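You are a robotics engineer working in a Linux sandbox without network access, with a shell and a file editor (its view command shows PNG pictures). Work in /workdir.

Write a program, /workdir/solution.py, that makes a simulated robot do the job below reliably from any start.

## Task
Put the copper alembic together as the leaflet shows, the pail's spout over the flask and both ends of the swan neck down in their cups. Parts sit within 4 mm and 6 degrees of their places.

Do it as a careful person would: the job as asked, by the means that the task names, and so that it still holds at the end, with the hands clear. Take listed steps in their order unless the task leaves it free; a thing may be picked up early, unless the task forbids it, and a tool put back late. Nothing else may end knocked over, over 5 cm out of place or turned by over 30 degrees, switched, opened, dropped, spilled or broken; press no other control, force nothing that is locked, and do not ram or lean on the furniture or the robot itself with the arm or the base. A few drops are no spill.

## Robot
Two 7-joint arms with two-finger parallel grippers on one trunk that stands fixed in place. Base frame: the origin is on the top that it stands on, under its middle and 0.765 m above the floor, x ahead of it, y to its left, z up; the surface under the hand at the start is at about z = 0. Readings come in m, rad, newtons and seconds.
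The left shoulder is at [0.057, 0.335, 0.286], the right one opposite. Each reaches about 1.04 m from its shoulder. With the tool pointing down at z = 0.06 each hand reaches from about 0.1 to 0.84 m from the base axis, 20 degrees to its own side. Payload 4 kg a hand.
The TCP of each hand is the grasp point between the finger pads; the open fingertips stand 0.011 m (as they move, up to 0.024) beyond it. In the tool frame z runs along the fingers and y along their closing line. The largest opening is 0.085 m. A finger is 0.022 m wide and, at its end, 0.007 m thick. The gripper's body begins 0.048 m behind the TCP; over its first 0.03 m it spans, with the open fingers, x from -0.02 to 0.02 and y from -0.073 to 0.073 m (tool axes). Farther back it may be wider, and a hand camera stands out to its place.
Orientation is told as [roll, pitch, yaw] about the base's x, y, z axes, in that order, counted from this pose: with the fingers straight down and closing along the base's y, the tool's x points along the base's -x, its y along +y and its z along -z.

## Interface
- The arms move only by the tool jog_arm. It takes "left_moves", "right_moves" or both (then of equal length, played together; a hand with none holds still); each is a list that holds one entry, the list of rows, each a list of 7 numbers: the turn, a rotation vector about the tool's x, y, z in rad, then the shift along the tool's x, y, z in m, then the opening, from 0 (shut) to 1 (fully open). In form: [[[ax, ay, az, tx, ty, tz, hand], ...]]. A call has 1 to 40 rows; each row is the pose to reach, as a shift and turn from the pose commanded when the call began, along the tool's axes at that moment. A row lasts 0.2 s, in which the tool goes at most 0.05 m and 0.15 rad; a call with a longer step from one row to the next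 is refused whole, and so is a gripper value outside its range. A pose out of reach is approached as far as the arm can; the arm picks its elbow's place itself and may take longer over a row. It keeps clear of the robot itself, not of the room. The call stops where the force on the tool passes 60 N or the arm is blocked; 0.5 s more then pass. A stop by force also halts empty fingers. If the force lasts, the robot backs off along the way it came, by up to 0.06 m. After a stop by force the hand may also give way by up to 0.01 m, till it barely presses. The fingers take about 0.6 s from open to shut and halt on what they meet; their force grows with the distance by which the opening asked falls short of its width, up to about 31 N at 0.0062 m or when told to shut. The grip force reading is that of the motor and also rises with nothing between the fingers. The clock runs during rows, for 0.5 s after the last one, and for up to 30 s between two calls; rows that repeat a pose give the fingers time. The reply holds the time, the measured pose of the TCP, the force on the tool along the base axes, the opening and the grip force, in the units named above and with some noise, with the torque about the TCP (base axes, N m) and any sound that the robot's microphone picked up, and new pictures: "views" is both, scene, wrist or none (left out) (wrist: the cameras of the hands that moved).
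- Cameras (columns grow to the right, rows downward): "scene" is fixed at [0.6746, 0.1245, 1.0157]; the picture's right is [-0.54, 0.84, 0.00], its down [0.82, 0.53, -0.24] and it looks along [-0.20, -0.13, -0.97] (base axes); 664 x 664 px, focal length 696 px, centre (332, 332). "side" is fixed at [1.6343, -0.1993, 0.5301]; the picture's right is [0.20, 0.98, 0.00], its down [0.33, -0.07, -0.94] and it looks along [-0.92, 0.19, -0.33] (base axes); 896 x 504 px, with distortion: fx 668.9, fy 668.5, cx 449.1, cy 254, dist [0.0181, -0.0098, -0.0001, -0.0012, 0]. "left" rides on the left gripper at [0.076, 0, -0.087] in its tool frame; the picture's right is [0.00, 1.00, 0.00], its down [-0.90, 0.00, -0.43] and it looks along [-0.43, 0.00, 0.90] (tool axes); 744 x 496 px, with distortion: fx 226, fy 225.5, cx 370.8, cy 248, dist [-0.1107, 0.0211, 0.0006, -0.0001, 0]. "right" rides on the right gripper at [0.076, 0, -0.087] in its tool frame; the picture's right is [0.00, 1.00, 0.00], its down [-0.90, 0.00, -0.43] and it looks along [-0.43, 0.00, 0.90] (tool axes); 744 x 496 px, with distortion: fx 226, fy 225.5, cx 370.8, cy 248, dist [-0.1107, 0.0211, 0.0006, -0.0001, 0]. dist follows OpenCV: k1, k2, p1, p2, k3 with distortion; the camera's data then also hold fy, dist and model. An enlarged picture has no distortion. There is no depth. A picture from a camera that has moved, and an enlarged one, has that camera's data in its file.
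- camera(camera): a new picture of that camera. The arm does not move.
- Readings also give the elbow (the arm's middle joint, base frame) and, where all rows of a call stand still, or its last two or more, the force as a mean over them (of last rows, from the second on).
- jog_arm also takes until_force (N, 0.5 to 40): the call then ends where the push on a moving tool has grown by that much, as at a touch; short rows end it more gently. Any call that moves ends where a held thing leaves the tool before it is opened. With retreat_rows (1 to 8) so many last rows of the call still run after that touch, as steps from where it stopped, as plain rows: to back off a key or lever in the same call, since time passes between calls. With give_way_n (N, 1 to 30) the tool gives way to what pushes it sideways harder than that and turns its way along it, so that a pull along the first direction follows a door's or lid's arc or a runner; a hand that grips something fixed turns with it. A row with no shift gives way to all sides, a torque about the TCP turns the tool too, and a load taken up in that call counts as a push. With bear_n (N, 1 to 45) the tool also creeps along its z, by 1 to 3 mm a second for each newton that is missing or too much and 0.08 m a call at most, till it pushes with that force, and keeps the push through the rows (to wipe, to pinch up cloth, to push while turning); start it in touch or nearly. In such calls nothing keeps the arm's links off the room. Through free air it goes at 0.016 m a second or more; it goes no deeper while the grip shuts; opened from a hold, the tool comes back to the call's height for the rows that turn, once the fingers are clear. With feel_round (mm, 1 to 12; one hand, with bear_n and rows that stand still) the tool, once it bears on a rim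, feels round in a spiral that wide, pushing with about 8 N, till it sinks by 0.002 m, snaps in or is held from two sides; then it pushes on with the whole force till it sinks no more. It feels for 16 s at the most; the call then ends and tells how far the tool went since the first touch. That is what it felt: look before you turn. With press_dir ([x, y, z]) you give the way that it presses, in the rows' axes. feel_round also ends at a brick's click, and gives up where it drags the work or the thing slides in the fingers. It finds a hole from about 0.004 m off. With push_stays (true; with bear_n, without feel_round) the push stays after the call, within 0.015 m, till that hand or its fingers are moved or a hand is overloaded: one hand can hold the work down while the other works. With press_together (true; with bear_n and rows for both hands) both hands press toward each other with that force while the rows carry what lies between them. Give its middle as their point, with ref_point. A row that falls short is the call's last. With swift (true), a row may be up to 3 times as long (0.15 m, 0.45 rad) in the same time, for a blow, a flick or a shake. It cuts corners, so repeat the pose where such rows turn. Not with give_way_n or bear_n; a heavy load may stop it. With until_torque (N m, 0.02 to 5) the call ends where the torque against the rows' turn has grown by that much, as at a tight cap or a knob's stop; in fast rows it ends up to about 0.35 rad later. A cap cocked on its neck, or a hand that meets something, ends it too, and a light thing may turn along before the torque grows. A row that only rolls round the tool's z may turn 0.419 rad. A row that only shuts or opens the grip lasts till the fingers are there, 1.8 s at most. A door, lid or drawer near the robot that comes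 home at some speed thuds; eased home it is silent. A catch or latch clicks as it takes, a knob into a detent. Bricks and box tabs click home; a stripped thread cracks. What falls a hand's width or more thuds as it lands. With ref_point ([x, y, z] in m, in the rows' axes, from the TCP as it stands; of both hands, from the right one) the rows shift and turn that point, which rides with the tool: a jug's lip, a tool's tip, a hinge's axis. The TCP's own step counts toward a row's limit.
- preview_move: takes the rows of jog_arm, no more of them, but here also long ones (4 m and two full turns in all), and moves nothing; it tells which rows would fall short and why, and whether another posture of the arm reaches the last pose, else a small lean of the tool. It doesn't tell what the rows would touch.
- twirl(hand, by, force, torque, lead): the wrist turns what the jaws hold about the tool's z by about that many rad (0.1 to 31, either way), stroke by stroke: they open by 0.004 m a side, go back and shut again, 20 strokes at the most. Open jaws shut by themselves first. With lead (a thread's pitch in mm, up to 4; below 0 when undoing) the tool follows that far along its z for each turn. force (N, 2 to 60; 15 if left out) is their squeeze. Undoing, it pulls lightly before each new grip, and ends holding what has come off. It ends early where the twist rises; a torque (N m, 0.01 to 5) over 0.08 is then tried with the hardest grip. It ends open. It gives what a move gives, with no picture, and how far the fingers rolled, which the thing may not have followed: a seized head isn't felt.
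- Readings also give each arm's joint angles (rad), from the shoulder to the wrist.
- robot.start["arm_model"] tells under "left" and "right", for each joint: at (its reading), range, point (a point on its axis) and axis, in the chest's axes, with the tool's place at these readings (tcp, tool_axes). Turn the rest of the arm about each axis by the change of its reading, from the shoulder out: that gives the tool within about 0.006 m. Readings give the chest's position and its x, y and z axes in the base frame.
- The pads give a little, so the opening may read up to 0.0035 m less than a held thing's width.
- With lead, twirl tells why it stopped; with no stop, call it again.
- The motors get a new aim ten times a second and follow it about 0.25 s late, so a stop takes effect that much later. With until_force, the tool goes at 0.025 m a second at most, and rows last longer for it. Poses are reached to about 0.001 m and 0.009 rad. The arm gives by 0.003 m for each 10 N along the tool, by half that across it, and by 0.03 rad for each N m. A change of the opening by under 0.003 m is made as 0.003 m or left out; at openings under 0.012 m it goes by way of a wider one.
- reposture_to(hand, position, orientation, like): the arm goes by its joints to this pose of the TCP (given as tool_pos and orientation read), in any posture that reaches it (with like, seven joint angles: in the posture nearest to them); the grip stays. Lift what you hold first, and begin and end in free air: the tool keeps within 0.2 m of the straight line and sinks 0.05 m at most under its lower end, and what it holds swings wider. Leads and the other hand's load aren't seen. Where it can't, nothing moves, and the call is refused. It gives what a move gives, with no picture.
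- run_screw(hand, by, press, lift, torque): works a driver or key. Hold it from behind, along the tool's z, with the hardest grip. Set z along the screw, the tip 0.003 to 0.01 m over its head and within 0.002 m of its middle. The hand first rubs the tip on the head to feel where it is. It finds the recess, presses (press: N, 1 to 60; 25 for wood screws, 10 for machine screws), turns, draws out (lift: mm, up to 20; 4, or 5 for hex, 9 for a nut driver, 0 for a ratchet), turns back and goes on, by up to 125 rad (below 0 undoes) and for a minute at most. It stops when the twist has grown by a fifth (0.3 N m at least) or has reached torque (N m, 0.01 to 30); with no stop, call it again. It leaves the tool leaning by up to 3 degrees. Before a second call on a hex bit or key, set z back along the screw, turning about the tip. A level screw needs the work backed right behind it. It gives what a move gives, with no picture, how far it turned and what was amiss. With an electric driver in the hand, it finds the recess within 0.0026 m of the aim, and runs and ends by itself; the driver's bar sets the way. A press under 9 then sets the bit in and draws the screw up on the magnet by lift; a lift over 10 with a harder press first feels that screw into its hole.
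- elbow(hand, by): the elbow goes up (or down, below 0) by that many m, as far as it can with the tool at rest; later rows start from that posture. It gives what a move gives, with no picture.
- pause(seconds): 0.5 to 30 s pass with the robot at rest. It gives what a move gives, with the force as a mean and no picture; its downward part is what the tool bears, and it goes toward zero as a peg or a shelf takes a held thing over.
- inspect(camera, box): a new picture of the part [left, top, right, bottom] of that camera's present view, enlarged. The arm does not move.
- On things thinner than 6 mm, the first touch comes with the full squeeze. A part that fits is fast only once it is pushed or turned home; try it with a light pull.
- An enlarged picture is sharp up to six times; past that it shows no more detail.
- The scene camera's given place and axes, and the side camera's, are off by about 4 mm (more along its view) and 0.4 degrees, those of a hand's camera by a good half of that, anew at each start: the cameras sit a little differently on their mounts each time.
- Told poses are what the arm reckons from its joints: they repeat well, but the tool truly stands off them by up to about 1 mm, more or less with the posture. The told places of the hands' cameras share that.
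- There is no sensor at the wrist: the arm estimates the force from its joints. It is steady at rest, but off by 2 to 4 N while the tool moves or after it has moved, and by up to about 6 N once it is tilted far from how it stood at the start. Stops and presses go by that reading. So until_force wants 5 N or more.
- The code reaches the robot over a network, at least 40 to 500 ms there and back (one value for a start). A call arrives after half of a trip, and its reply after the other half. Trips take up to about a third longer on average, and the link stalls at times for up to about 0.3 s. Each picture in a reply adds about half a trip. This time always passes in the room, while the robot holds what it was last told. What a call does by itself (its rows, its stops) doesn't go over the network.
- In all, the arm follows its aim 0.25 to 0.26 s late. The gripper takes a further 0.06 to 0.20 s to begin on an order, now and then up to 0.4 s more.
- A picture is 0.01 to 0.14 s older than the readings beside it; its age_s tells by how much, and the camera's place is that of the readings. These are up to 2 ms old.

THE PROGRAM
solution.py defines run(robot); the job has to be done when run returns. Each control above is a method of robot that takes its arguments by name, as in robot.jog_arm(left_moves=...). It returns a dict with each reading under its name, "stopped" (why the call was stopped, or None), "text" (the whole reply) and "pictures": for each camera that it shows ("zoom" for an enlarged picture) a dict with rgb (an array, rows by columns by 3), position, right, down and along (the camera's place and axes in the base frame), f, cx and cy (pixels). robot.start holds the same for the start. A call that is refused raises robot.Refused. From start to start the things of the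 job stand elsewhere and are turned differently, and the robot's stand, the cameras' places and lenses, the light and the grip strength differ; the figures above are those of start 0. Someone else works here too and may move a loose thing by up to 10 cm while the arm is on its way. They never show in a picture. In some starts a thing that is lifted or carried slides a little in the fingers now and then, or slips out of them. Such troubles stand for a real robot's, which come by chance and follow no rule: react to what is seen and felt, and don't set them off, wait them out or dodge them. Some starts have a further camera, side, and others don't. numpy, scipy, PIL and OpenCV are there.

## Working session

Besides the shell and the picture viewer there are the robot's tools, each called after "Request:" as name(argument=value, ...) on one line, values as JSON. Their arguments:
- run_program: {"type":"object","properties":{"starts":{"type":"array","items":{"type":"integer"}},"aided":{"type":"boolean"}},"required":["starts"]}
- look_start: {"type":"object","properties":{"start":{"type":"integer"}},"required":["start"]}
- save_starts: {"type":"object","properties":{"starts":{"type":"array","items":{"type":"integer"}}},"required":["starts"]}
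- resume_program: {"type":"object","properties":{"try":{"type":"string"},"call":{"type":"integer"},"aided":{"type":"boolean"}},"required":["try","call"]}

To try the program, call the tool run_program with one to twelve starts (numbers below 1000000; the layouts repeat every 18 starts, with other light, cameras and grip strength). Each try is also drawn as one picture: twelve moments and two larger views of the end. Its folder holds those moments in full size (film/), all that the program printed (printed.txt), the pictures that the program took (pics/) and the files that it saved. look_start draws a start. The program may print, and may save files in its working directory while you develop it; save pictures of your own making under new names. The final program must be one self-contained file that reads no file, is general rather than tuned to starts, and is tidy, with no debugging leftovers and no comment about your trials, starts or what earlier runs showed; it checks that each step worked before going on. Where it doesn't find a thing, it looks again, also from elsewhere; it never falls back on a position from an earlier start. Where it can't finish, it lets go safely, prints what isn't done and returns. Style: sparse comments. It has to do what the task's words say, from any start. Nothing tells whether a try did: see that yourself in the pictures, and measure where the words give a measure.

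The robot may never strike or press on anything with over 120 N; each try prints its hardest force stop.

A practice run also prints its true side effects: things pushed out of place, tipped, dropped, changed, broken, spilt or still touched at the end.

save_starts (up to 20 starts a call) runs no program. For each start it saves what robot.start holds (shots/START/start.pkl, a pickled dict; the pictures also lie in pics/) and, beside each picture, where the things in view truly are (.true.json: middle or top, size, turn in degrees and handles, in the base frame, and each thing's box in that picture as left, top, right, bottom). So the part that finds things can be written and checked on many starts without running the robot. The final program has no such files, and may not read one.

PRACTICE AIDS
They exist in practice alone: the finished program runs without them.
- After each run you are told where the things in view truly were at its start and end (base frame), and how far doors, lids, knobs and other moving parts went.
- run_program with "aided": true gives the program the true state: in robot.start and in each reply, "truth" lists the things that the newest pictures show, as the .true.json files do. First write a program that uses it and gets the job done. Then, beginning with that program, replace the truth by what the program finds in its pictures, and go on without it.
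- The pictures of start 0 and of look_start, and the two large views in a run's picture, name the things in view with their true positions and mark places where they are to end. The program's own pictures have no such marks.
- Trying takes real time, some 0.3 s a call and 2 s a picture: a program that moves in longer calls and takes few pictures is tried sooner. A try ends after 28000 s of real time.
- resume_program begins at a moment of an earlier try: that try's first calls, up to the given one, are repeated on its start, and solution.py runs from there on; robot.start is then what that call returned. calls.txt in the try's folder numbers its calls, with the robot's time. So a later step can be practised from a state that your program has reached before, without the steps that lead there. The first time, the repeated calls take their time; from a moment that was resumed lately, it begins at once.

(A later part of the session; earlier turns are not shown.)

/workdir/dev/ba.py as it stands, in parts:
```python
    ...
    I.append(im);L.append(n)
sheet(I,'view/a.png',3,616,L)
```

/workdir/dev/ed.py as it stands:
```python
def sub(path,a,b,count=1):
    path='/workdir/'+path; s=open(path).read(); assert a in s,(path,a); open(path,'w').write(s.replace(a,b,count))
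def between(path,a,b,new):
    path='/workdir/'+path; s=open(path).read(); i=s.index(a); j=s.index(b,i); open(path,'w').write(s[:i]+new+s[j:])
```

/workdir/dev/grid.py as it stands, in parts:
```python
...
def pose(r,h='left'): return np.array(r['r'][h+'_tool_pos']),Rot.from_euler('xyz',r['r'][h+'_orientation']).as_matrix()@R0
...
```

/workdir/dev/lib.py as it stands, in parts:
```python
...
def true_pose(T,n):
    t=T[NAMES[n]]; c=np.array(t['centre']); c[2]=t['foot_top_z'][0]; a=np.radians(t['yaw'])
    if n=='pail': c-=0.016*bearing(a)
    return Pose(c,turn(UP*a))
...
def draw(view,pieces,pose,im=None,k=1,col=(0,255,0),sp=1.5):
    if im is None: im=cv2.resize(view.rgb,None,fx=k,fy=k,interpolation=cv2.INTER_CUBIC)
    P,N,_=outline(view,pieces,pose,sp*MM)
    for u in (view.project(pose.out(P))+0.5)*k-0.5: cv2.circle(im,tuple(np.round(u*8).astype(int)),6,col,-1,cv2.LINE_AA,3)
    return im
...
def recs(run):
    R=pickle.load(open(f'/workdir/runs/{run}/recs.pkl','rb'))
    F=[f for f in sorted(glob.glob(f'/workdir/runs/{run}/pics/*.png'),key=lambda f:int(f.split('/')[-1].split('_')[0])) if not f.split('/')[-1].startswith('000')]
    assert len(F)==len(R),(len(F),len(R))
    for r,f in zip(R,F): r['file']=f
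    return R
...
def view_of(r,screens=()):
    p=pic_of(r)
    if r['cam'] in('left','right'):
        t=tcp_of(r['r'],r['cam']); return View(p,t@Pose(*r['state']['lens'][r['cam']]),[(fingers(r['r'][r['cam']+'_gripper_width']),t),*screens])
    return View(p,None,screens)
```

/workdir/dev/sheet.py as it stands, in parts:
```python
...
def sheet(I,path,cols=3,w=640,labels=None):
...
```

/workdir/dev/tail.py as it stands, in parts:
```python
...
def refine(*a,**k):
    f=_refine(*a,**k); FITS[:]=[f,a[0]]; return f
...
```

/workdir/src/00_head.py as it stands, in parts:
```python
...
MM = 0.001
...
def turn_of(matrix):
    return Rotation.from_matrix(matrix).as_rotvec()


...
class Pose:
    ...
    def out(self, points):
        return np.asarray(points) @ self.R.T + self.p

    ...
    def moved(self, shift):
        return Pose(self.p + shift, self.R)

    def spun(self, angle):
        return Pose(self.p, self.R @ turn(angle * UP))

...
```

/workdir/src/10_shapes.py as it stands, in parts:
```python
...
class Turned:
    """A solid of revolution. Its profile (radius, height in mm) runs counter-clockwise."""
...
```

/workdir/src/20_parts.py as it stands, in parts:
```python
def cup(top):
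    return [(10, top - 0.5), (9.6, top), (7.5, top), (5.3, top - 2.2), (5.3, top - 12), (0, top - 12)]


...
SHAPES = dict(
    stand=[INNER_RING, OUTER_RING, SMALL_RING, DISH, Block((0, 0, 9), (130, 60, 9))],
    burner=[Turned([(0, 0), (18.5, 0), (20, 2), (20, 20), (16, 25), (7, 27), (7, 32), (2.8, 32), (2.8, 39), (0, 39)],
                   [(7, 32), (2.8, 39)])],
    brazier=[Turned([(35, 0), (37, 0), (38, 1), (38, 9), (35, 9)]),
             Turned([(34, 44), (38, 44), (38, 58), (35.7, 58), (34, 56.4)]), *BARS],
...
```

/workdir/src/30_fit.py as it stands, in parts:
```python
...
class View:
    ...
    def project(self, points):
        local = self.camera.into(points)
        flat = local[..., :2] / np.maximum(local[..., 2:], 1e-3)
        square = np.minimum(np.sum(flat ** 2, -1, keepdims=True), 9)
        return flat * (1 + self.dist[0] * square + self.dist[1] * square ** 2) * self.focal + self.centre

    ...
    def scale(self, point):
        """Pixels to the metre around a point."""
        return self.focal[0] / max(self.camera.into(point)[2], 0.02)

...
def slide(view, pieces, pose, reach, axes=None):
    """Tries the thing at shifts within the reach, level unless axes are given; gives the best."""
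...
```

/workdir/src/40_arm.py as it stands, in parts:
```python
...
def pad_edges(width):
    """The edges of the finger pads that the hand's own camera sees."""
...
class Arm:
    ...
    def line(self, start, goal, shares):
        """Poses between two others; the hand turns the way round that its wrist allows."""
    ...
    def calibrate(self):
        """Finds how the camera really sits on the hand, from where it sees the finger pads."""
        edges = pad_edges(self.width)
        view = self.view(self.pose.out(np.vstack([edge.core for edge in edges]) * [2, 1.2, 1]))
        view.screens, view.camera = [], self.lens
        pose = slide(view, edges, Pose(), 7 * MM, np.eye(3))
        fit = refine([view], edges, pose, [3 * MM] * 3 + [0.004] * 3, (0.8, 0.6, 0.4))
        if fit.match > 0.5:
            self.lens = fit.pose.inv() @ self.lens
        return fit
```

```bash
cd /workdir; for r in runs/01[0-5]*; do grep -h calib $r/log.txt | sed "s|^|$(basename $r) |" | cut -c1-130; done | head -90; cat dev/sheet.py
```

```text
010_start0 [6 19s] calib left m1.00 s1.00 [ 0.2 -0.8  1.4] [-0.1 -0.5  0.5]
010_start0 [12 31s] calib right m0.99 s1.00 [-2.5 -2.4 -1. ] [ 2.7 -0.3 -1.7]
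010_start1 [6 13s] calib left m0.99 s1.00 [-0.8 -2.4  2.7] [ 0. -0. -0.]
010_start1 [12 28s] calib right m0.99 s1.00 [-0.  -1.3 -1.3] [-1.4  0.4  1.4]
010_start2 [6 13s] calib left m0.99 s1.00 [ 0.9 -1.3 -0.1] [-2.3 -0.2  1.6]
010_start2 [12 27s] calib right m1.00 s1.00 [-2.6 -0.5  2.2] [-0.2 -0.1 -0.5]
010_start3 [6 13s] calib left m1.00 s1.00 [ 3.1 -1.6 -2.5] [-0.3  0.8 -0.1]
010_start3 [12 27s] calib right m0.99 s1.00 [ 0.1 -2.7 -1.5] [-0.3 -0.3  0.8]
010_start5 [6 13s] calib left m0.99 s1.00 [-1.4  0.5 -2.8] [ 1.5 -0.6 -1.6]
010_start5 [12 26s] calib right m1.00 s1.00 [-1.2 -0.6 -0.4] [ 0.2 -1.2  0.4]
010_start6 [6 12s] calib left m0.99 s1.00 [ 1.  -0.1 -2.2] [ 2.5 -1.1  0.5]
010_start6 [12 25s] calib right m0.97 s1.00 [-0.4 -4.3 -3.2] [ 0.8 -1.8 -0.4]
011_start18 [6 11s] calib left m0.98 s1.00 [ 2.1  1.3 -1.7] [ 1.9 -0.9 -1. ]
011_start18 [12 24s] calib right m0.99 s1.00 [-1.2 -3.1 -4.3] [-0.  -0.8 -0.2]
011_start19 [6 13s] calib left m0.99 s1.00 [ 0.8 -1.8 -1.9] [ 0.8 -0.4  0.2]
011_start20 [6 12s] calib left m1.00 s1.00 [ 0.8 -2.4  3.1] [-1.3 -1.3  1.1]
011_start21 [6 21s] calib left m1.00 s1.00 [ 4.4 -1.  -2.7] [ 1.3 -1.   0.6]
011_start21 [12 37s] calib right m0.99 s1.00 [-0.8 -3.1 -2. ] [ 3.9  0.1 -2.4]
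011_start22 [6 20s] calib left m0.99 s1.00 [ 0.5 -1.2  1.3] [ 1.9  0.2 -1.3]
011_start22 [12 35s] calib right m1.00 s1.00 [ 2.1  0.8 -2.8] [ 1.8 -0.6  0.1]
011_start23 [6 13s] calib left m0.99 s1.00 [3.5 1.3 0.1] [ 1.4 -0.2 -0.3]
011_start23 [12 26s] calib right m1.00 s1.00 [-0.1 -1.  -0.8] [0.1 0.1 0.3]
011_start24 [6 12s] calib left m0.99 s1.00 [ 1.3 -0.7  0.6] [-0.7 -0.2  0.7]
011_start24 [12 26s] calib right m0.99 s1.00 [-5.4 -1.4  2.8] [-0.2 -1.3  0.7]
011_start25 [6 14s] calib left m0.98 s1.00 [ 0.1  0.7 -0.5] [-1.4  0.1  0.4]
011_start25 [12 28s] calib right m0.99 s1.00 [-0.9 -3.7 -1.4] [-3.1  0.2  3.6]
011_start26 [6 13s] calib left m0.99 s1.00 [-0.3  0.3 -4.4] [-0.4 -0.5  0.3]
012_start19 [6 13s] calib left m0.99 s1.00 [ 0.8 -1.8 -1.9] [ 0.8 -0.4  0.2]
012_start19 [11 25s] calib right m0.97 s1.00 [-1.2  0.4 -5.6] [ 1.  -1.2 -1.9]
012_start20 [6 12s] calib left m0.99 s1.00 [ 0.8 -2.4  3.1] [-1.2 -1.3  1. ]
012_start20 [11 24s] calib right m1.00 s1.00 [-0.8 -3.8 -1.4] [ 2.  -0.1 -2. ]
012_start26 [6 13s] calib left m0.99 s1.00 [-0.3  0.3 -4.4] [-0.4 -0.5  0.3]
012_start26 [11 24s] calib right m0.99 s1.00 [ 0.4 -2.2  1.7] [ 1.8 -0.1 -1.3]
012_start27 [6 14s] calib left m0.99 s1.00 [ 1.  -0.4 -4.6] [ 2.8 -0.6 -0.2]
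012_start27 [12 29s] calib right m0.99 s1.00 [-3.3 -3.3  2.8] [ 3.5  0.3 -1.4]
012_start28 [6 20s] calib left m0.98 s1.00 [ 2.4  0.2 -1.3] [ 1.3  0.2 -1.5]
012_start28 [12 35s] calib right m0.98 s1.00 [-2.6 -3.5 -1.6] [ 2.3 -1.4 -1.5]
012_start29 [6 13s] calib left m1.00 s1.00 [ 1.3 -2.8 -2.1] [-0.8 -0.9  0.6]
012_start29 [12 25s] calib right m0.99 s1.00 [-1.5 -5.3  1.7] [-1.1 -0.6  1.8]
012_start30 [5 11s] calib left m0.98 s1.00 [-0.4  1.2  1.4] [-0.1 -1.3 -0.5]
012_start30 [10 22s] calib right m1.00 s1.00 [ 2.1 -2.1 -4.7] [-3.9 -0.2  2.9]
012_start31 [5 11s] calib left m0.99 s1.00 [ 0.6 -1.8 -2.3] [-1.2 -0.9  1. ]
012_start31 [10 22s] calib right m0.99 s1.00 [-3.1 -2.5 -1.1] [-1.3 -1.   1.7]
012_start32 [6 13s] calib left m0.99 s1.00 [ 1.5 -3.   1.7] [ 0.6 -0.1  0.5]
012_start32 [12 31s] calib right m0.99 s1.00 [-1.5  1.   1.7] [ 0.3 -0.5  0.5]
012_start33 [6 13s] calib left m0.99 s1.00 [-3.4 -0.6  6. ] [-1.5 -0.7  0.8]
012_start33 [12 32s] calib right m0.99 s1.00 [ 2.6 -1.7 -3.8] [-1.8  0.2  1.4]
012_start34 [6 13s] calib left m1.00 s1.00 [ 0.3 -0.9 -2.1] [ 1.4 -0.6  0.1]
012_start34 [12 27s] calib right m0.98 s1.00 [-0.3 -4.  -1.4] [ 0.8 -0.8 -0.3]
012_start35 [6 20s] calib left m0.99 s1.00 [-0.1 -3.5 -3.1] [ 2.8 -1.4 -0.8]
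012_start35 [12 32s] calib right m0.98 s1.00 [-0.6 -3.3  0.3] [ 3.  -0.7 -1.5]
013_start13 [5 12s] calib left e1.70 s1.00 [-0.8 -0.1  1.8] [-0.8 -1.   1. ]
013_start13 [10 24s] calib right e1.79 s1.00 [-1.6 -1.9  0.1] [-1.   0.3  0.1]
013_start2 [6 13s] calib left e1.72 s1.00 [ 0.9 -1.3 -0.1] [-2.4 -0.2  1.6]
013_start2 [12 27s] calib right e1.75 s1.00 [-2.6 -0.5  2.2] [-0.3 -0.2 -0.6]
013_start4 [6 19s] calib left e1.69 s1.00 [ 0.9 -0.8 -2.9] [ 2.   0.4 -1.4]
013_start4 [12 31s] calib right e1.72 s1.00 [-0.3 -4.6 -1.2] [-1.2 -1.1  1.8]
013_start9 [6 18s] calib left e1.74 s1.00 [2.1 1.2 1. ] [ 2.2 -0.7 -0.4]
013_start9 [12 31s] calib right e1.76 s1.00 [-1.7 -1.7 -1.4] [-0.1 -0.9  0.3]
015_start11 [6 21s] calib left e1.73 s1.00 [ 2.4 -1.5 -5.2] [ 1.3 -0.4 -1.4]
015_start11 [12 36s] calib right e1.75 s1.00 [ 0.7 -3.2  1.6] [ 0.5 -0.1  0.9]
015_start13 [6 22s] calib left e1.75 s1.00 [-0.8 -0.1  1.8] [-0.7 -0.6  1. ]
015_start13 [12 38s] calib right e1.78 s1.00 [-1.6 -1.9  0.1] [-1.2  0.3 -0.1]
015_start36 [6 14s] calib left e1.38 s1.00 [ 4.4 -2.1 -2.3] [ 0.  -0.4  0.5]
015_start36 [12 30s] calib right e1.73 s1.00 [-2.8 -2.3 -2.1] [-3.2 -0.9  2.2]
015_start9 [6 20s] calib left e1.70 s1.00 [2.1 1.2 1. ] [ 2.2 -0.6 -0.7]
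015_start9 [12 34s] calib right e1.77 s1.00 [-1.7 -1.7 -1.4] [ 0.  -1.3  0.3]
import cv2,numpy as np
def sheet(I,path,cols=3,w=640,labels=None):
    J=[]
    for k,i in enumerate(I):
        j=cv2.resize(np.ascontiguousarray(i[:,:,::-1]),None,fx=w/i.shape[1],fy=w/i.shape[1],interpolation=cv2.INTER_AREA)
        if labels: cv2.putText(j,str(labels[k]),(4,16),0,0.55,(0,255,0),2)
        J.append(j)
    h=max(j.shape[0] for j in J)
    J=[cv2.copyMakeBorder(j,0,h-j.shape[0],0,w-j.shape[1],0) for j in J]
    while len(J)%cols: J.append(J[0]*0)
    cv2.imwrite(path,np.vstack([np.hstack(J[k:k+cols]) for k in range(0,len(J),cols)]))grep: runs/014_start4/log.txt: No such file or directory
```

```bash
cd /workdir && cat > dev/c1.py <<'E'
from lib import *
import time
R=recs('015_start36'); r=[x for x in R if x['tag']=='calib'][0]
v=view_of(r); v.screens=[]; v.camera=Pose(*r['state']['lens']['left'])
w=r['r']['left_gripper_width']; edges=pad_edges(w)
ims=[]
for reach in (7,10,13):
    t=time.time()
    p=slide(v,edges,Pose(),reach*MM,np.eye(3))
    f=refine([v],edges,p,[3*MM]*3+[0.004]*3,(0.8,0.6,0.4))
    print(reach,p.p*1e3,f.pose.p*1e3,turn_of(f.pose.R)*1e3,f.evidence,time.time()-t)
    ims.append(draw(v,edges,f.pose,sp=1.0))
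print(v.rgb.shape)
sheet(ims[:2],'view/a.png',1,1100)
E
cd dev && sed -i "s|'view/a.png'|'/workdir/view/a.png'|" c1.py && OMP_NUM_THREADS=1 python c1.py
```

```text
7 [ 4.5 -2.  -2.5] [ 4.37 -2.06 -2.31] [ 0.05 -0.36  0.54] 1.3842080641547936 0.37578797340393066
10 [ 4.29 -2.14 -7.86] [ 4.38 -2.02 -7.45] [-0.56 -0.52  1.2 ] 1.6987768934933412 0.24952101707458496
13 [ 4.64 -1.86 -8.36] [ 4.36 -2.01 -7.42] [-0.42 -0.53  1.15] 1.7489807166219569 0.23786401748657227
(500, 744, 3)
```

View /workdir/view/a.png

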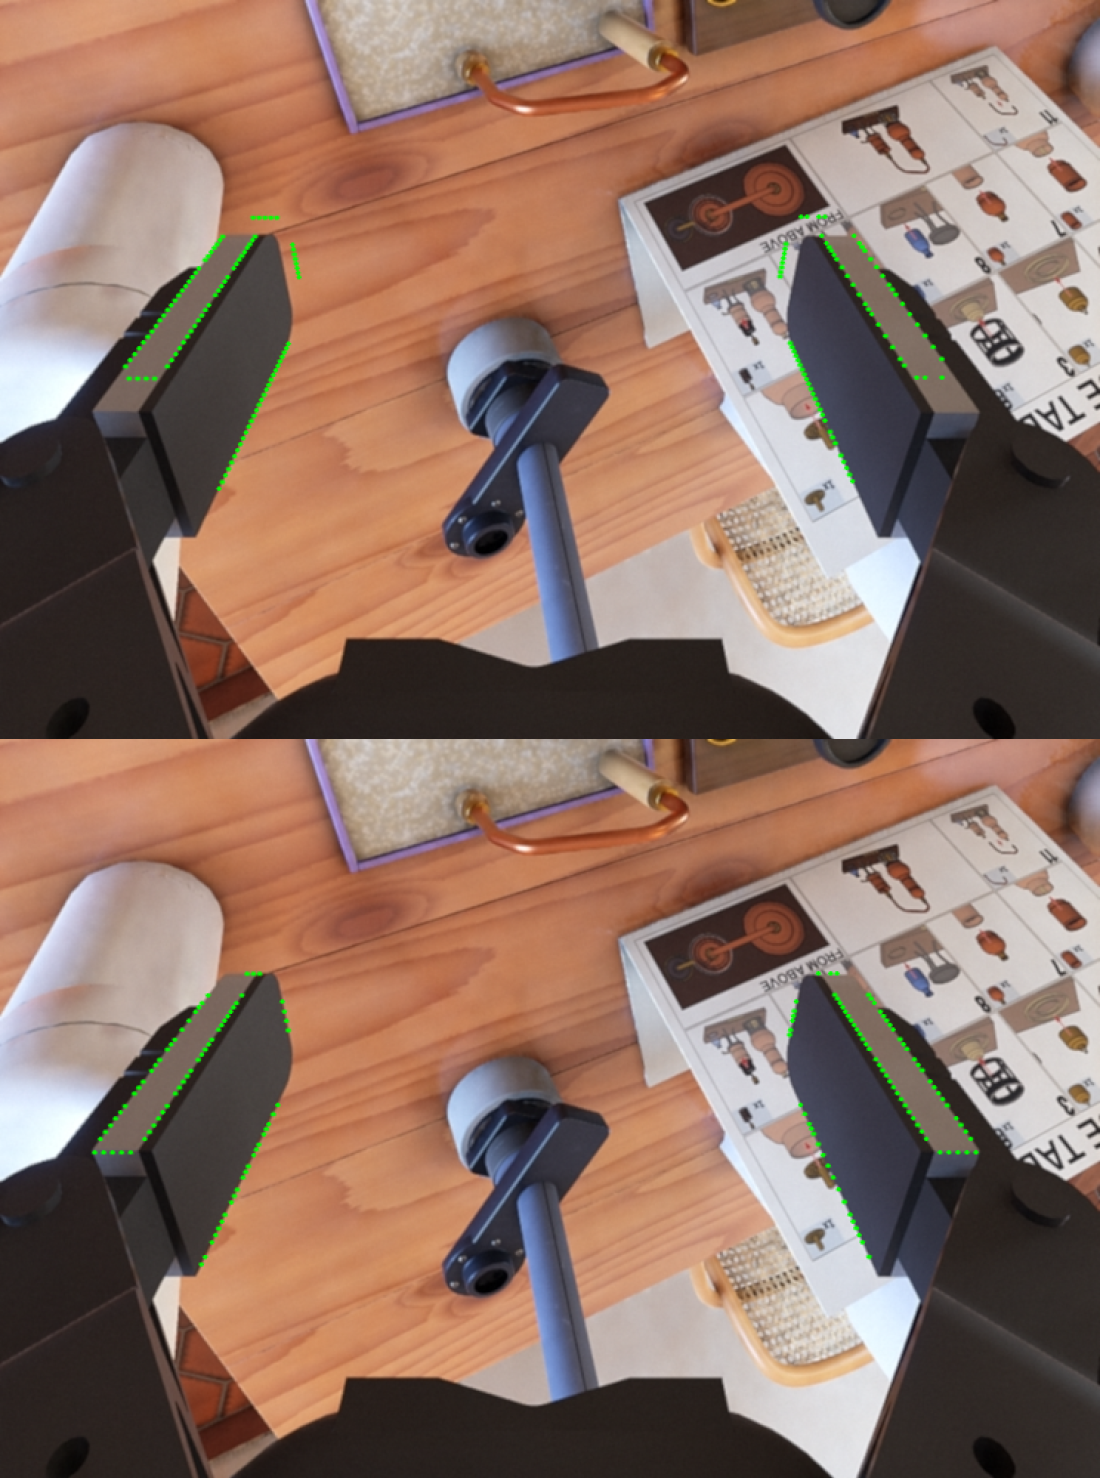

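```bash
cd /workdir && cat > dev/c2.py <<'E'
from lib import *
import os
for run in sorted(os.listdir('/workdir/runs')):
    if run[:3] not in('012','013','015') or not os.path.exists(f'/workdir/runs/{run}/recs.pkl'): continue
    try: R=recs(run)
    except AssertionError as e: print(run,e); continue
    for r in [x for x in R if x['tag']=='calib']:
        if not r.get('state'): continue
        h=r['cam']; v=view_of(r); v.screens=[]; L=Pose(*r['state']['lens'][h])
        edges=pad_edges(r['r'][h+'_gripper_width']); out=[]
        for extra in ((0,0,0),(4,-4,5),(-4,3,-6)):
            v.camera=L.moved(np.array(extra)*MM)
            p=Pose()
            for reach in (15,3): p=slide(v,edges,p,reach*MM,np.eye(3))
            f=refine([v],edges,p,[3*MM]*3+[0.004]*3,(0.8,0.6,0.4))
            out.append(f'{f.evidence:.2f} {f.pose.p*1e3-extra}')
        print(run,h,*out)
E
cd dev && OMP_NUM_THREADS=1 python c2.py 2>&1 | cut -c1-150
```

```text
012_start19 left 1.73 [ 0.8  -1.77 -1.94] 1.74 [ 0.8  -1.76 -1.94] 1.73 [ 0.8  -1.76 -1.95]
012_start19 right 1.75 [-1.18  0.35 -5.59] 1.76 [-1.17  0.35 -5.58] 1.76 [-1.17  0.36 -5.55]
012_start20 left 1.75 [ 0.77 -2.35  3.04] 1.76 [ 0.77 -2.36  3.08] 1.76 [ 0.77 -2.35  3.08]
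012_start20 right 1.72 [-0.81 -3.79 -1.42] 1.73 [-0.81 -3.79 -1.4 ] 1.74 [-0.81 -3.79 -1.39]
012_start26 left 1.69 [-0.27  0.33 -4.47] 1.70 [-0.28  0.32 -4.44] 1.68 [-0.27  0.33 -4.49]
012_start26 right 1.76 [ 0.42 -2.21  1.74] 1.75 [ 0.42 -2.21  1.75] 1.74 [ 0.42 -2.22  1.73]
012_start27 left 1.68 [ 1.04 -0.39 -4.59] 1.67 [ 1.04 -0.39 -4.58] 1.65 [ 1.04 -0.39 -4.63]
012_start27 right 1.73 [-3.33 -3.33  2.77] 1.73 [-3.33 -3.32  2.77] 1.73 [-3.34 -3.33  2.77]
012_start28 left 1.69 [ 2.38  0.24 -1.33] 1.68 [ 2.39  0.22 -1.34] 1.70 [ 2.39  0.21 -1.34]
012_start28 right 1.68 [-2.62 -3.46 -1.63] 1.72 [-2.62 -3.46 -1.61] 1.71 [-2.62 -3.45 -1.66]
012_start29 left 1.71 [ 1.29 -2.76 -2.1 ] 1.71 [ 1.29 -2.76 -2.1 ] 1.71 [ 1.29 -2.76 -2.11]
012_start29 right 1.72 [-1.45 -5.32  1.65] 1.72 [-1.44 -5.33  1.64] 1.71 [-1.44 -5.33  1.63]
012_start30 left 1.68 [-0.36  1.16  1.41] 1.69 [-0.36  1.15  1.33] 1.71 [-0.36  1.17  1.38]
012_start30 right 1.72 [ 2.05 -2.09 -4.74] 1.73 [ 2.05 -2.1  -4.75] 1.72 [ 2.05 -2.09 -4.72]
012_start31 left 1.72 [ 0.56 -1.84 -2.27] 1.72 [ 0.56 -1.84 -2.28] 1.72 [ 0.56 -1.84 -2.3 ]
012_start31 right 1.74 [-3.14 -2.48 -1.06] 1.72 [-3.14 -2.48 -1.06] 1.73 [-3.14 -2.48 -1.07]
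012_start32 left 1.66 [ 1.48 -2.97  1.69] 1.64 [ 1.49 -2.97  1.68] 1.66 [ 1.48 -2.97  1.68]
012_start32 right 1.75 [-1.53  0.96  1.7 ] 1.74 [-1.53  0.96  1.69] 1.75 [-1.53  0.96  1.69]
012_start33 left 1.75 [-3.36 -0.58  6.  ] 1.73 [-3.37 -0.57  5.98] 1.74 [-3.36 -0.57  5.99]
012_start33 right 1.76 [ 2.63 -1.73 -3.77] 1.77 [ 2.63 -1.73 -3.79] 1.77 [ 2.63 -1.73 -3.76]
012_start34 left 1.68 [ 0.33 -0.9  -2.15] 1.69 [ 0.33 -0.91 -2.11] 1.69 [ 0.33 -0.91 -2.12]
012_start34 right 1.70 [-0.29 -4.   -1.38] 1.68 [-0.29 -4.01 -1.39] 1.69 [-0.28 -4.   -1.39]
012_start35 left 1.69 [-0.14 -3.5  -3.07] 1.68 [-0.13 -3.5  -3.1 ] 1.67 [-0.15 -3.5  -3.09]
012_start35 right 1.70 [-0.64 -3.26  0.27] 1.69 [-0.64 -3.26  0.25] 1.68 [-0.64 -3.25  0.28]
013_start13 left 1.68 [-0.84 -0.1   1.75] 1.68 [-0.83 -0.1   1.74] 1.67 [-0.84 -0.1   1.74]
013_start13 right 1.79 [-1.62 -1.93  0.06] 1.78 [-1.62 -1.93  0.06] 1.79 [-1.62 -1.93  0.06]
013_start2 left 1.72 [ 0.91 -1.3  -0.11] 1.72 [ 0.91 -1.3  -0.1 ] 1.73 [ 0.91 -1.3  -0.1 ]
013_start2 right 1.74 [-2.57 -0.52  2.2 ] 1.75 [-2.57 -0.52  2.2 ] 1.73 [-2.57 -0.52  2.19]
013_start4 left 1.67 [ 0.95 -0.79 -2.96] 1.69 [ 0.93 -0.8  -2.91] 1.72 [ 0.92 -0.8  -2.95]
013_start4 right 1.71 [-0.29 -4.56 -1.23] 1.72 [-0.29 -4.55 -1.21] 1.73 [-0.28 -4.56 -1.18]
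013_start9 left 1.74 [2.07 1.22 0.98] 1.72 [2.07 1.22 0.99] 1.72 [2.07 1.22 0.98]
013_start9 right 1.75 [-1.71 -1.74 -1.36] 1.75 [-1.7  -1.74 -1.35] 1.75 [-1.71 -1.74 -1.37]
015_start11 left 1.74 [ 2.41 -1.53 -5.23] 1.72 [ 2.41 -1.52 -5.3 ] 1.74 [ 2.4  -1.52 -5.25]
015_start11 right 1.77 [ 0.67 -3.17  1.61] 1.77 [ 0.66 -3.16  1.61] 1.77 [ 0.66 -3.16  1.62]
015_start13 left 1.75 [-0.83 -0.1   1.75] 1.76 [-0.83 -0.1   1.74] 1.76 [-0.82 -0.1   1.73]
015_start13 right 1.78 [-1.62 -1.93  0.06] 1.77 [-1.62 -1.93  0.06] 1.78 [-1.62 -1.93  0.06]
015_start36 left 1.70 [ 4.38 -2.01 -7.45] 1.73 [ 4.37 -2.01 -7.41] 1.73 [ 4.37 -2.02 -7.41]
015_start36 right 1.73 [-2.75 -2.34 -2.09] 1.74 [-2.75 -2.33 -2.05] 1.74 [-2.76 -2.33 -2.05]
015_start9 left 1.70 [2.06 1.22 1.03] 1.69 [2.06 1.22 1.03] 1.72 [2.06 1.23 1.04]
015_start9 right 1.75 [-1.7  -1.75 -1.38] 1.77 [-1.7  -1.75 -1.36] 1.79 [-1.7  -1.75 -1.35]
```

```bash
cd /workdir && python - <<'E'
import sys; sys.path.insert(0,'dev')
from ed import *
sub('src/40_arm.py','''        pose = slide(view, edges, Pose(), 7 * MM, np.eye(3))
        fit = refine([view], edges, pose, [3 * MM] * 3 + [0.004] * 3, (0.8, 0.6, 0.4))
        if fit.match > 0.5:''','''        pose = slide(view, edges, slide(view, edges, Pose(), 15 * MM, np.eye(3)), 3 * MM, np.eye(3))
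        fit = refine([view], edges, pose, [3 * MM] * 3 + [0.004] * 3, (0.8, 0.6, 0.4))
        if fit.evidence > 1:''')
E
cat > dev/n1.py <<'E'
from lib import *
for run in ('015_start9','015_start11','015_start13'):
    R=recs(run)
    print(run,[(i,r['tag'],r['cam']) for i,r in enumerate(R) if 'neck' in r['tag']])
E
cd dev; python n1.py; grep -A30 'PLAN neck' ../runs/015_start13/log.txt | cut -c1-200 | head -40;  grep -A30 'PLAN neck' ../runs/015_start11/log.txt | cut -c1-200 | head -30
```

```text
015_start9 [(64, 'take neck', 'left'), (65, 'take neck', 'left'), (66, 'put neck', 'left'), (67, 'put neck', 'right'), (68, 'put neck', 'left'), (69, 'put neck', 'right'), (70, 'sits neck', 'left'), (71, 'sits neck', 'right')]
015_start11 [(89, 'take neck', 'left'), (90, 'take neck', 'left'), (91, 'put neck', 'left'), (92, 'put neck', 'right'), (93, 'put neck', 'left'), (94, 'put neck', 'right'), (95, 'sits neck', 'left'), (96, 'sits neck', 'right')]
015_start13 [(69, 'take neck', 'left'), (70, 'take neck', 'left'), (71, 'put neck', 'left'), (72, 'put neck', 'right'), (73, 'put neck', 'left'), (74, 'put neck', 'right'), (75, 'sits neck', 'left'), (76, 'sits neck', 'right'), (77, 'sits neck', 'left'), (78, 'sits neck', 'right'), (79, 'sits neck', 'left'), (80, 'sits neck', 'right'), (81, 'sits neck', 'left'), (82, 'sits neck', 'right')]
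[228 541s] PLAN neck left [309. 246. 136.] head -47->-44 tilt -0 cost -0.08 cpu 0.1
[230 545s]   see take neck : neck e1.04 s1.00 shift [0.7 0.  0. ] vs truth [ 0.  -0.6  0. ] yaw -0
[232 551s]   guarded True err [ 0.1 -0.2  0.2] F [-0.3  1.6  1.2]
[233 551s]   see take neck : neck e1.07 s1.00 shift [-0.1 -0.3  0. ] vs truth [-0.  -0.9  0. ] yaw -0
[237 560s]   hand e0.91 s1.00 shift [-2.5 -0.1  0.7] turn [-0.   0.6 -0.2] w 10.4 SLID
[237 560s]   see put neck : coil e1.18 s1.00 shift [ 1. -1.  0.] vs truth [ 0.7 -0.6  1. ] yaw -3
[237 560s]   see put neck : helmet e1.08 s1.00 shift [ 0.7 -1.4  0. ] vs truth [-0.2 -0.7  0. ] yaw -134
[241 565s]   hand e0.88 s1.00 shift [ 0.6 -0.1  0.4] turn [0.  0.5 0.1] w 10.4 
[243 570s]   guarded True err [0.2 0.3 0. ] F [-0.1  1.1  1.7]
[248 576s]   sits neck None e0.64 s1.00 off [ 2.4 -0.9 -0. ] lean 0.4 vs truth [ 2.2 -0.6  1. ] yaw -0 [0.189, 0.314]
[248 576s] TROUBLE in put : the neck does not sit right
[251 580s]   sits neck None e0.82 s0.95 off [ 0.6 -0.2 -0.8] lean 0.8 vs truth [0.4 0.1 0.2] yaw -0 [0.189, 0.314]
[253 587s]   straighten left [0.76, 0.28, -0.46, 1.6, 0.79, 1.36, -1.76] -> [1.09, 0.25, -0.02, 1.61, 0.68, 1.28, -1.67]
[255 587s]   sits neck None e0.94 s0.96 off [ 0.2 -1.1 -0.5] lean 0.3 vs truth [-0.1 -0.8  0.5] yaw -0 [0.189, 0.314]
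[257 598s]   straighten left [0.52, 0.27, 0.7, 1.64, -0.84, 1.4, 1.81] -> [-0.02, 0.24, -0.01, 1.62, -0.67, 1.27, 1.66]
[259 598s]   sits neck None e0.85 s0.95 off [ 1.2 -0.5 -0.9] lean 0.6 vs truth [ 0.9 -0.1  0.1] yaw -0 [0.189, 0.314]
[261 610s]   straighten left [-0.89, -0.42, -1.53, 2.24, -0.02, 0.4, -0.71] -> [1.0, 0.06, -0.07, 2.26, 0.94, 0.7, -1.76]
[262 610s]   sits coil True e0.88 s0.70 off [ 0.8 -0.6 -1.1] lean 0.1 vs truth [ 0.6 -0.2 -0.1] yaw -2 [0.094, 0.199]
[264 614s]   sits helmet True e0.92 s1.00 off [ 1.6 -1.7 -0.7] lean 0.3 vs truth [ 0.7  0.1 -0.7] yaw -134 [0.195, 0.263]
[266 621s]   straighten left [0.47, -0.37, 0.25, 2.12, 0.12, 1.21, -0.19] -> [0.07, -0.35, 0.0, 2.11, 0.0, 1.2, -0.0]
[275 635s] SEARCH 1.0 neck 66 MISS E187 cpu 11
[280 656s]    !! jog_arm None ['heard: thud'] at [0.4218, 0.0006, 0.3061] rows 8
[285 662s] SEARCH 0.85 neck 83 MISS E68 cpu 12
[287 688s]   straighten left [1.41, -1.31, 0.58, 2.08, 0.62, 1.73, 0.16] -> [-1.07, -0.11, 0.01, 2.07, -0.41, 1.41, 2.16]
[290 694s]   straighten left [-0.66, 0.11, -0.36, 1.87, -0.44, 1.24, 1.78] -> [-0.36, 0.09, -0.02, 1.88, -0.48, 1.25, 1.83]
[297 710s]   straighten left [0.04, -0.4, 0.22, 1.98, -0.23, 1.41, -0.4] -> [-0.35, -0.38, 0.01, 1.97, -0.34, 1.47, -0.21]
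[299 719s]   straighten right [0.4, 0.83, -0.68, 0.84, 0.94, 1.57, -1.51] -> [0.65, 0.74, 0.02, 0.86, 0.43, 1.41, -1.31]
[300 719s] SEARCH 0.75 neck 67 MISS E416 cpu 12
[300 719s] TROUBLE in mount : the neck is not to be seen
[302 742s]   straighten right [0.54, -0.48, 0.44, 1.98, -0.06, 1.36, -0.72] -> [-0.36, -0.37, 0.0, 1.96, -0.34, 1.47, -0.22]
[304 751s]   straighten left [-0.89, -0.4, -1.55, 2.24, 0.03, 0.41, -0.77] -> [0.94, 0.06, -0.13, 2.26, 0.95, 0.71, -1.77]
[283 688s] PLAN neck left [310. 246. 136.] head -47->-44 tilt -0 cost -0.08 cpu 0.1
[285 692s]   see take neck : neck e1.14 s1.00 shift [ 0.3  0.4 -0. ] vs truth [ 0.3 -0.6 -0. ] yaw -0
[287 697s]   guarded True err [ 0.   0.2 -0.1] F [0.6 0.8 1.8]
[288 697s]   see take neck : neck e1.23 s1.00 shift [-0.  -0.4  0. ] vs truth [ 0.3 -1.   0. ] yaw -0
[292 706s]   hand e0.83 s1.00 shift [-5.7  0.1 -2.4] turn [-0.2  2.1 -0.3] w 10.0 SLID
[292 706s]   see put neck : coil e1.12 s1.00 shift [ 0.5  0.2 -0. ] vs truth [ 0.5 -0.6  1. ] yaw -6
[292 706s]   see put neck : helmet e1.10 s1.00 shift [ 1.1 -0.3  0. ] vs truth [ 0.5  0.8 -0. ] yaw -130
[296 710s]   hand e0.96 s0.95 shift [ 1.9  0.3 -0.1] turn [-0.2  0.1 -0.3] w 10.0 SLID
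[298 715s]   guarded True err [-0.9  0.5  0.4] F [-0.3 -1.1  0.8]
[303 720s]   sits neck True e0.66 s1.00 off [ 2.8 -3.  -0.5] lean 0.1 vs truth [ 2.8 -3.9  0.5] yaw 1 [0.189, 0.314]
[305 728s]   straighten left [0.05, -0.4, 0.23, 1.98, -0.23, 1.41, -0.41] -> [-0.35, -0.38, 0.02, 1.97, -0.34, 1.47, -0.21]
[306 729s] END real 1050 {'column', 'helmet', 'burner', 'sieve', 'boiler', 'flask', 'coil', 'pail', 'neck', 'brazier'} {'jog_arm': 723, 'reposture_to': 95, 'inspect': 88, 'camera': 20} cpu 98
```

```bash
cd /workdir && cat > dev/n2.py <<'E'
from lib import *
ims=[]
for run,i in (('015_start9',71),('015_start11',96),('015_start13',76),('015_start13',80)):
    R=recs(run); r=R[i]; v=view_of(r)
    T={n:true_pose(r['truth'],n) for n in ('neck','helmet','coil','pail','column','boiler','flask')}
    print(run,v.rgb.shape,v.scale(T['neck'].p),v.camera.p,{n:(p.p*1e3,round(np.degrees(p.yaw),1)) for n,p in T.items() if n in('neck','helmet','coil')})
    im=None
    for n in ('neck','helmet','coil'):
        v.screens=[(SHAPES[m],T[m]) for m in T if m!=n]
        im=draw(v,SHAPES[n],T[n],im,k=2,sp=2.5)
    ims.append(im)
sheet(ims,'/workdir/view/a.png',2,950)
E
cd dev; python n2.py
```

```text
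015_start9 (500, 744, 3) 2116.1222658912043 [ 0.32 -0.37  0.46] {'neck': (array([448., -49., 189.]), np.float64(136.0)), 'helmet': (array([489., -88., 195.]), np.float64(135.0)), 'coil': (array([408., -10.,  94.]), np.float64(134.0))}
015_start11 (500, 744, 3) 2139.5804971045154 [ 0.31 -0.37  0.46] {'neck': (array([483.,  45., 189.]), np.float64(135.0)), 'helmet': (array([523.,   5., 195.]), np.float64(130.0)), 'coil': (array([442.,  84.,  94.]), np.float64(141.0))}
015_start13 (500, 744, 3) 2146.1978534886352 [ 0.32 -0.37  0.46] {'neck': (array([496.,  63., 189.]), np.float64(136.0)), 'helmet': (array([536.,  24., 195.]), np.float64(134.0)), 'coil': (array([455., 103.,  94.]), np.float64(138.0))}
015_start13 (500, 744, 3) 2146.1978534886352 [ 0.32 -0.37  0.46] {'neck': (array([496.,  63., 189.]), np.float64(136.0)), 'helmet': (array([536.,  24., 195.]), np.float64(134.0)), 'coil': (array([455., 103.,  94.]), np.float64(138.0))}
```

View /workdir/view/a.png

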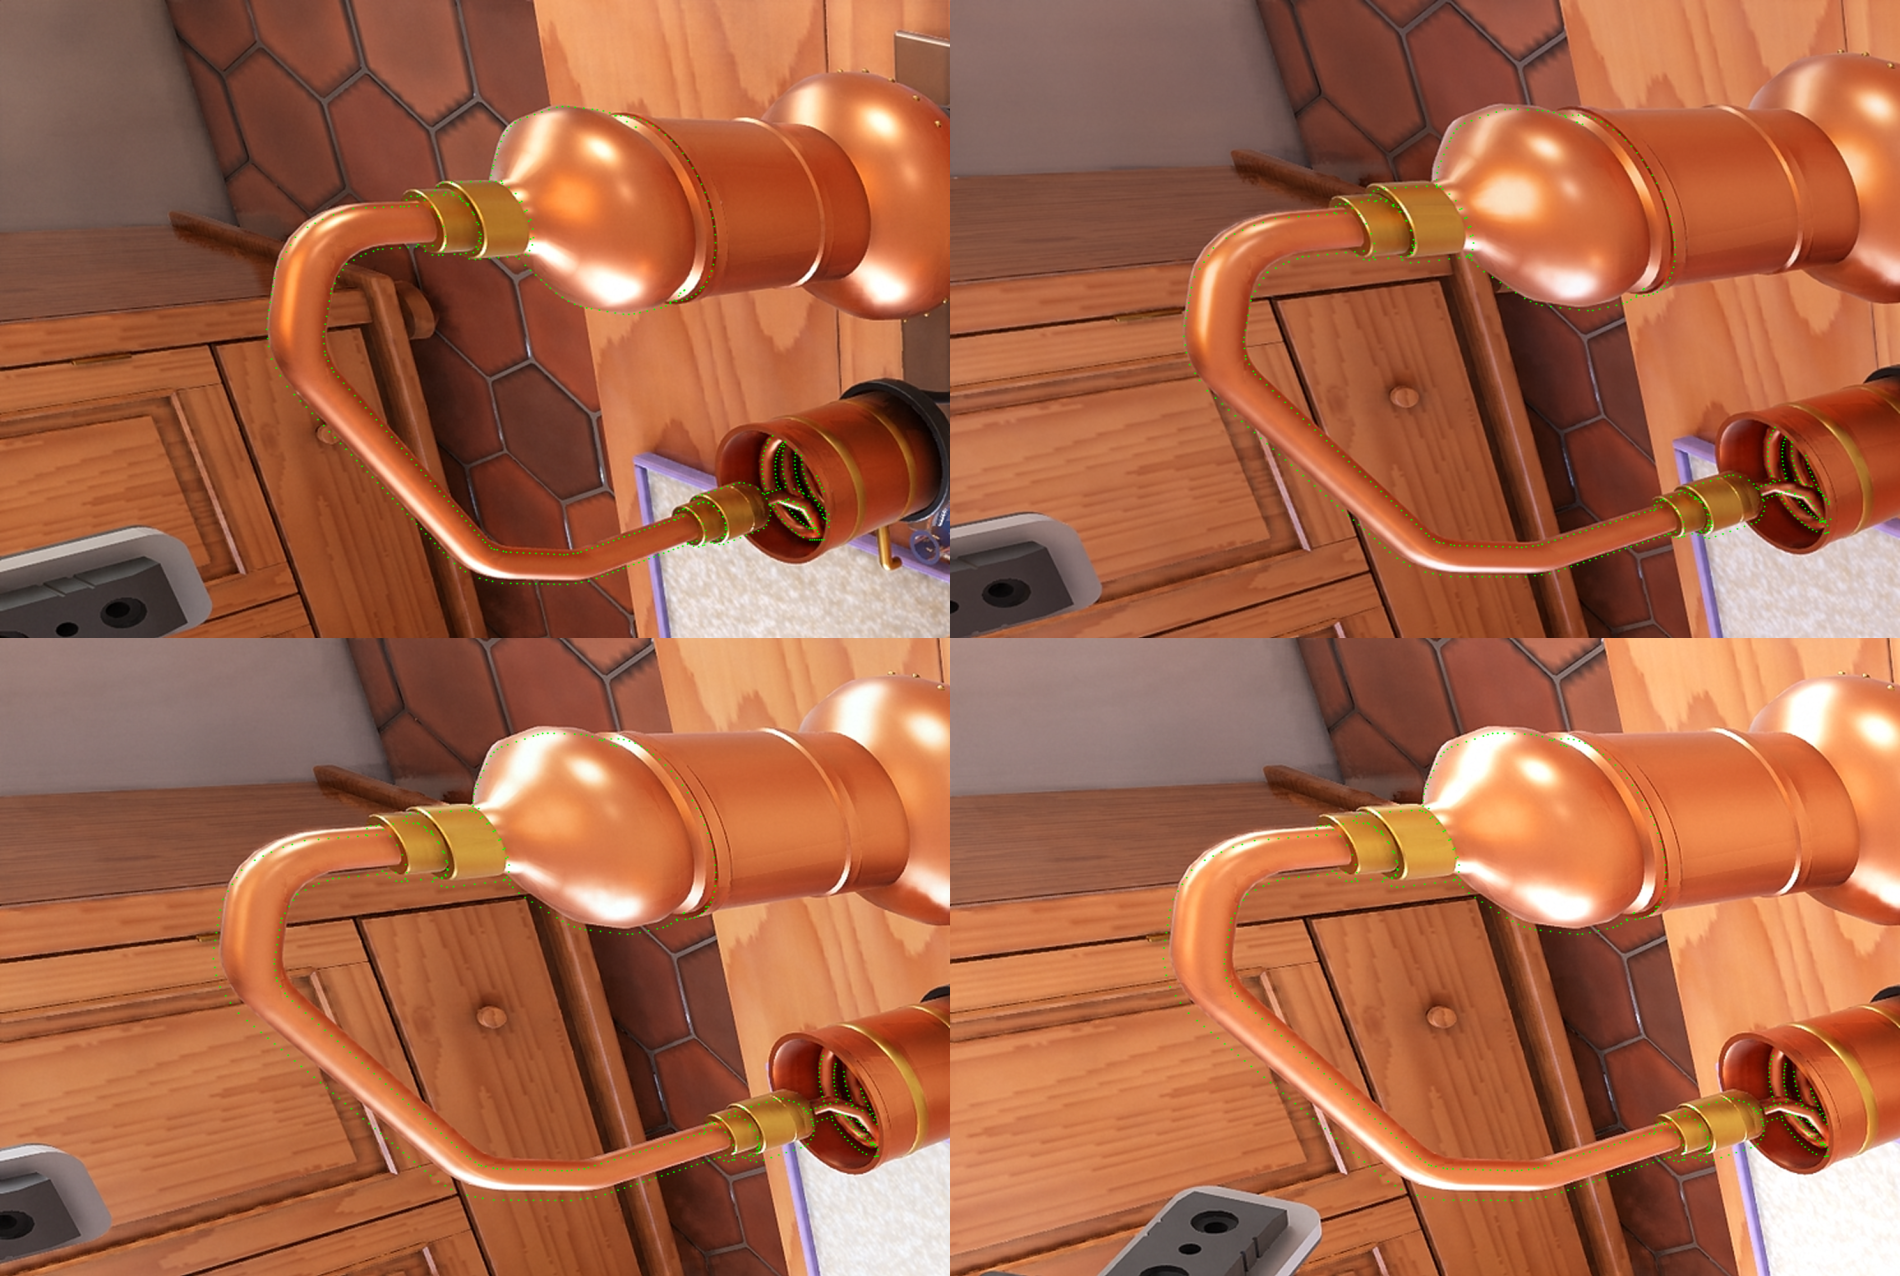

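```bash
cd /workdir && cat > dev/n3.py <<'E'
from lib import *
ims=[]
for run,i in (('015_start9',71),('015_start13',76)):
    R=recs(run); r=R[i]; v=view_of(r)
    T={n:true_pose(r['truth'],n) for n in ('neck','helmet','coil','pail','column','boiler','flask')}
    h,c=T['helmet'].p,T['coil'].p
    N=Pose([*(h+c)[:2]/2,0.189]).spun(np.arctan2(*(c-h)[1::-1]))
    # true up on both cups and ferrules
    pcs=SHAPES['neck'][:2]+[Turned([(0,55+6),(10,55+6)]+cup(74),cup(74)[2:4],-56),Turned([(0,-11),(8,-11),(10,-8)]+cup(10),cup(10)[2:4],56)]
    across=np.linalg.svd([N.p-v.camera.p])[2][::-1]
    v.screens=[([SHAPES['neck'][2]],N)]
    f=refine([v],pcs,slide(v,pcs,N,5*MM,across[:2]),[3*MM,3*MM,0,0,0,0],axes=across.T)
    print(f.evidence,(f.pose.p-N.p)*1e3)
    N=f.pose
    k=8
    X,Z=np.meshgrid(np.arange(-80,80,1/k),np.arange(135,-15,-1/k))
    U=v.project(N.out(np.dstack([X,0*X,Z])*MM)).astype(np.float32)
    im=cv2.remap(v.rgb,U,None,cv2.INTER_CUBIC)
    for x in range(-80,80,10): cv2.line(im,((x+80)*k,0),((x+80)*k,2000),(0,255,255),1); cv2.putText(im,str(x),((x+80)*k+2,14),0,0.5,(0,0,255),2)
    for z in range(-10,135,10): cv2.line(im,(0,(135-z)*k),(2000,(135-z)*k),(0,255,255),1); cv2.putText(im,str(z),(2,(135-z)*k-2),0,0.5,(0,0,255),2)
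    for p in SHAPES['neck'][2].core[::2]*1e3: cv2.circle(im,(int((p[0]+80)*k),int((135-p[2])*k)),2,(0,255,0),-1)
    ims.append(im)
sheet(ims,'/workdir/view/a.png',2,1000)
E
cd dev; python n3.py
```

```text
0.8558218454131643 [ 0.4  -0.27 -0.12]
0.7998929829087876 [ 1.88 -1.92 -1.78]
```

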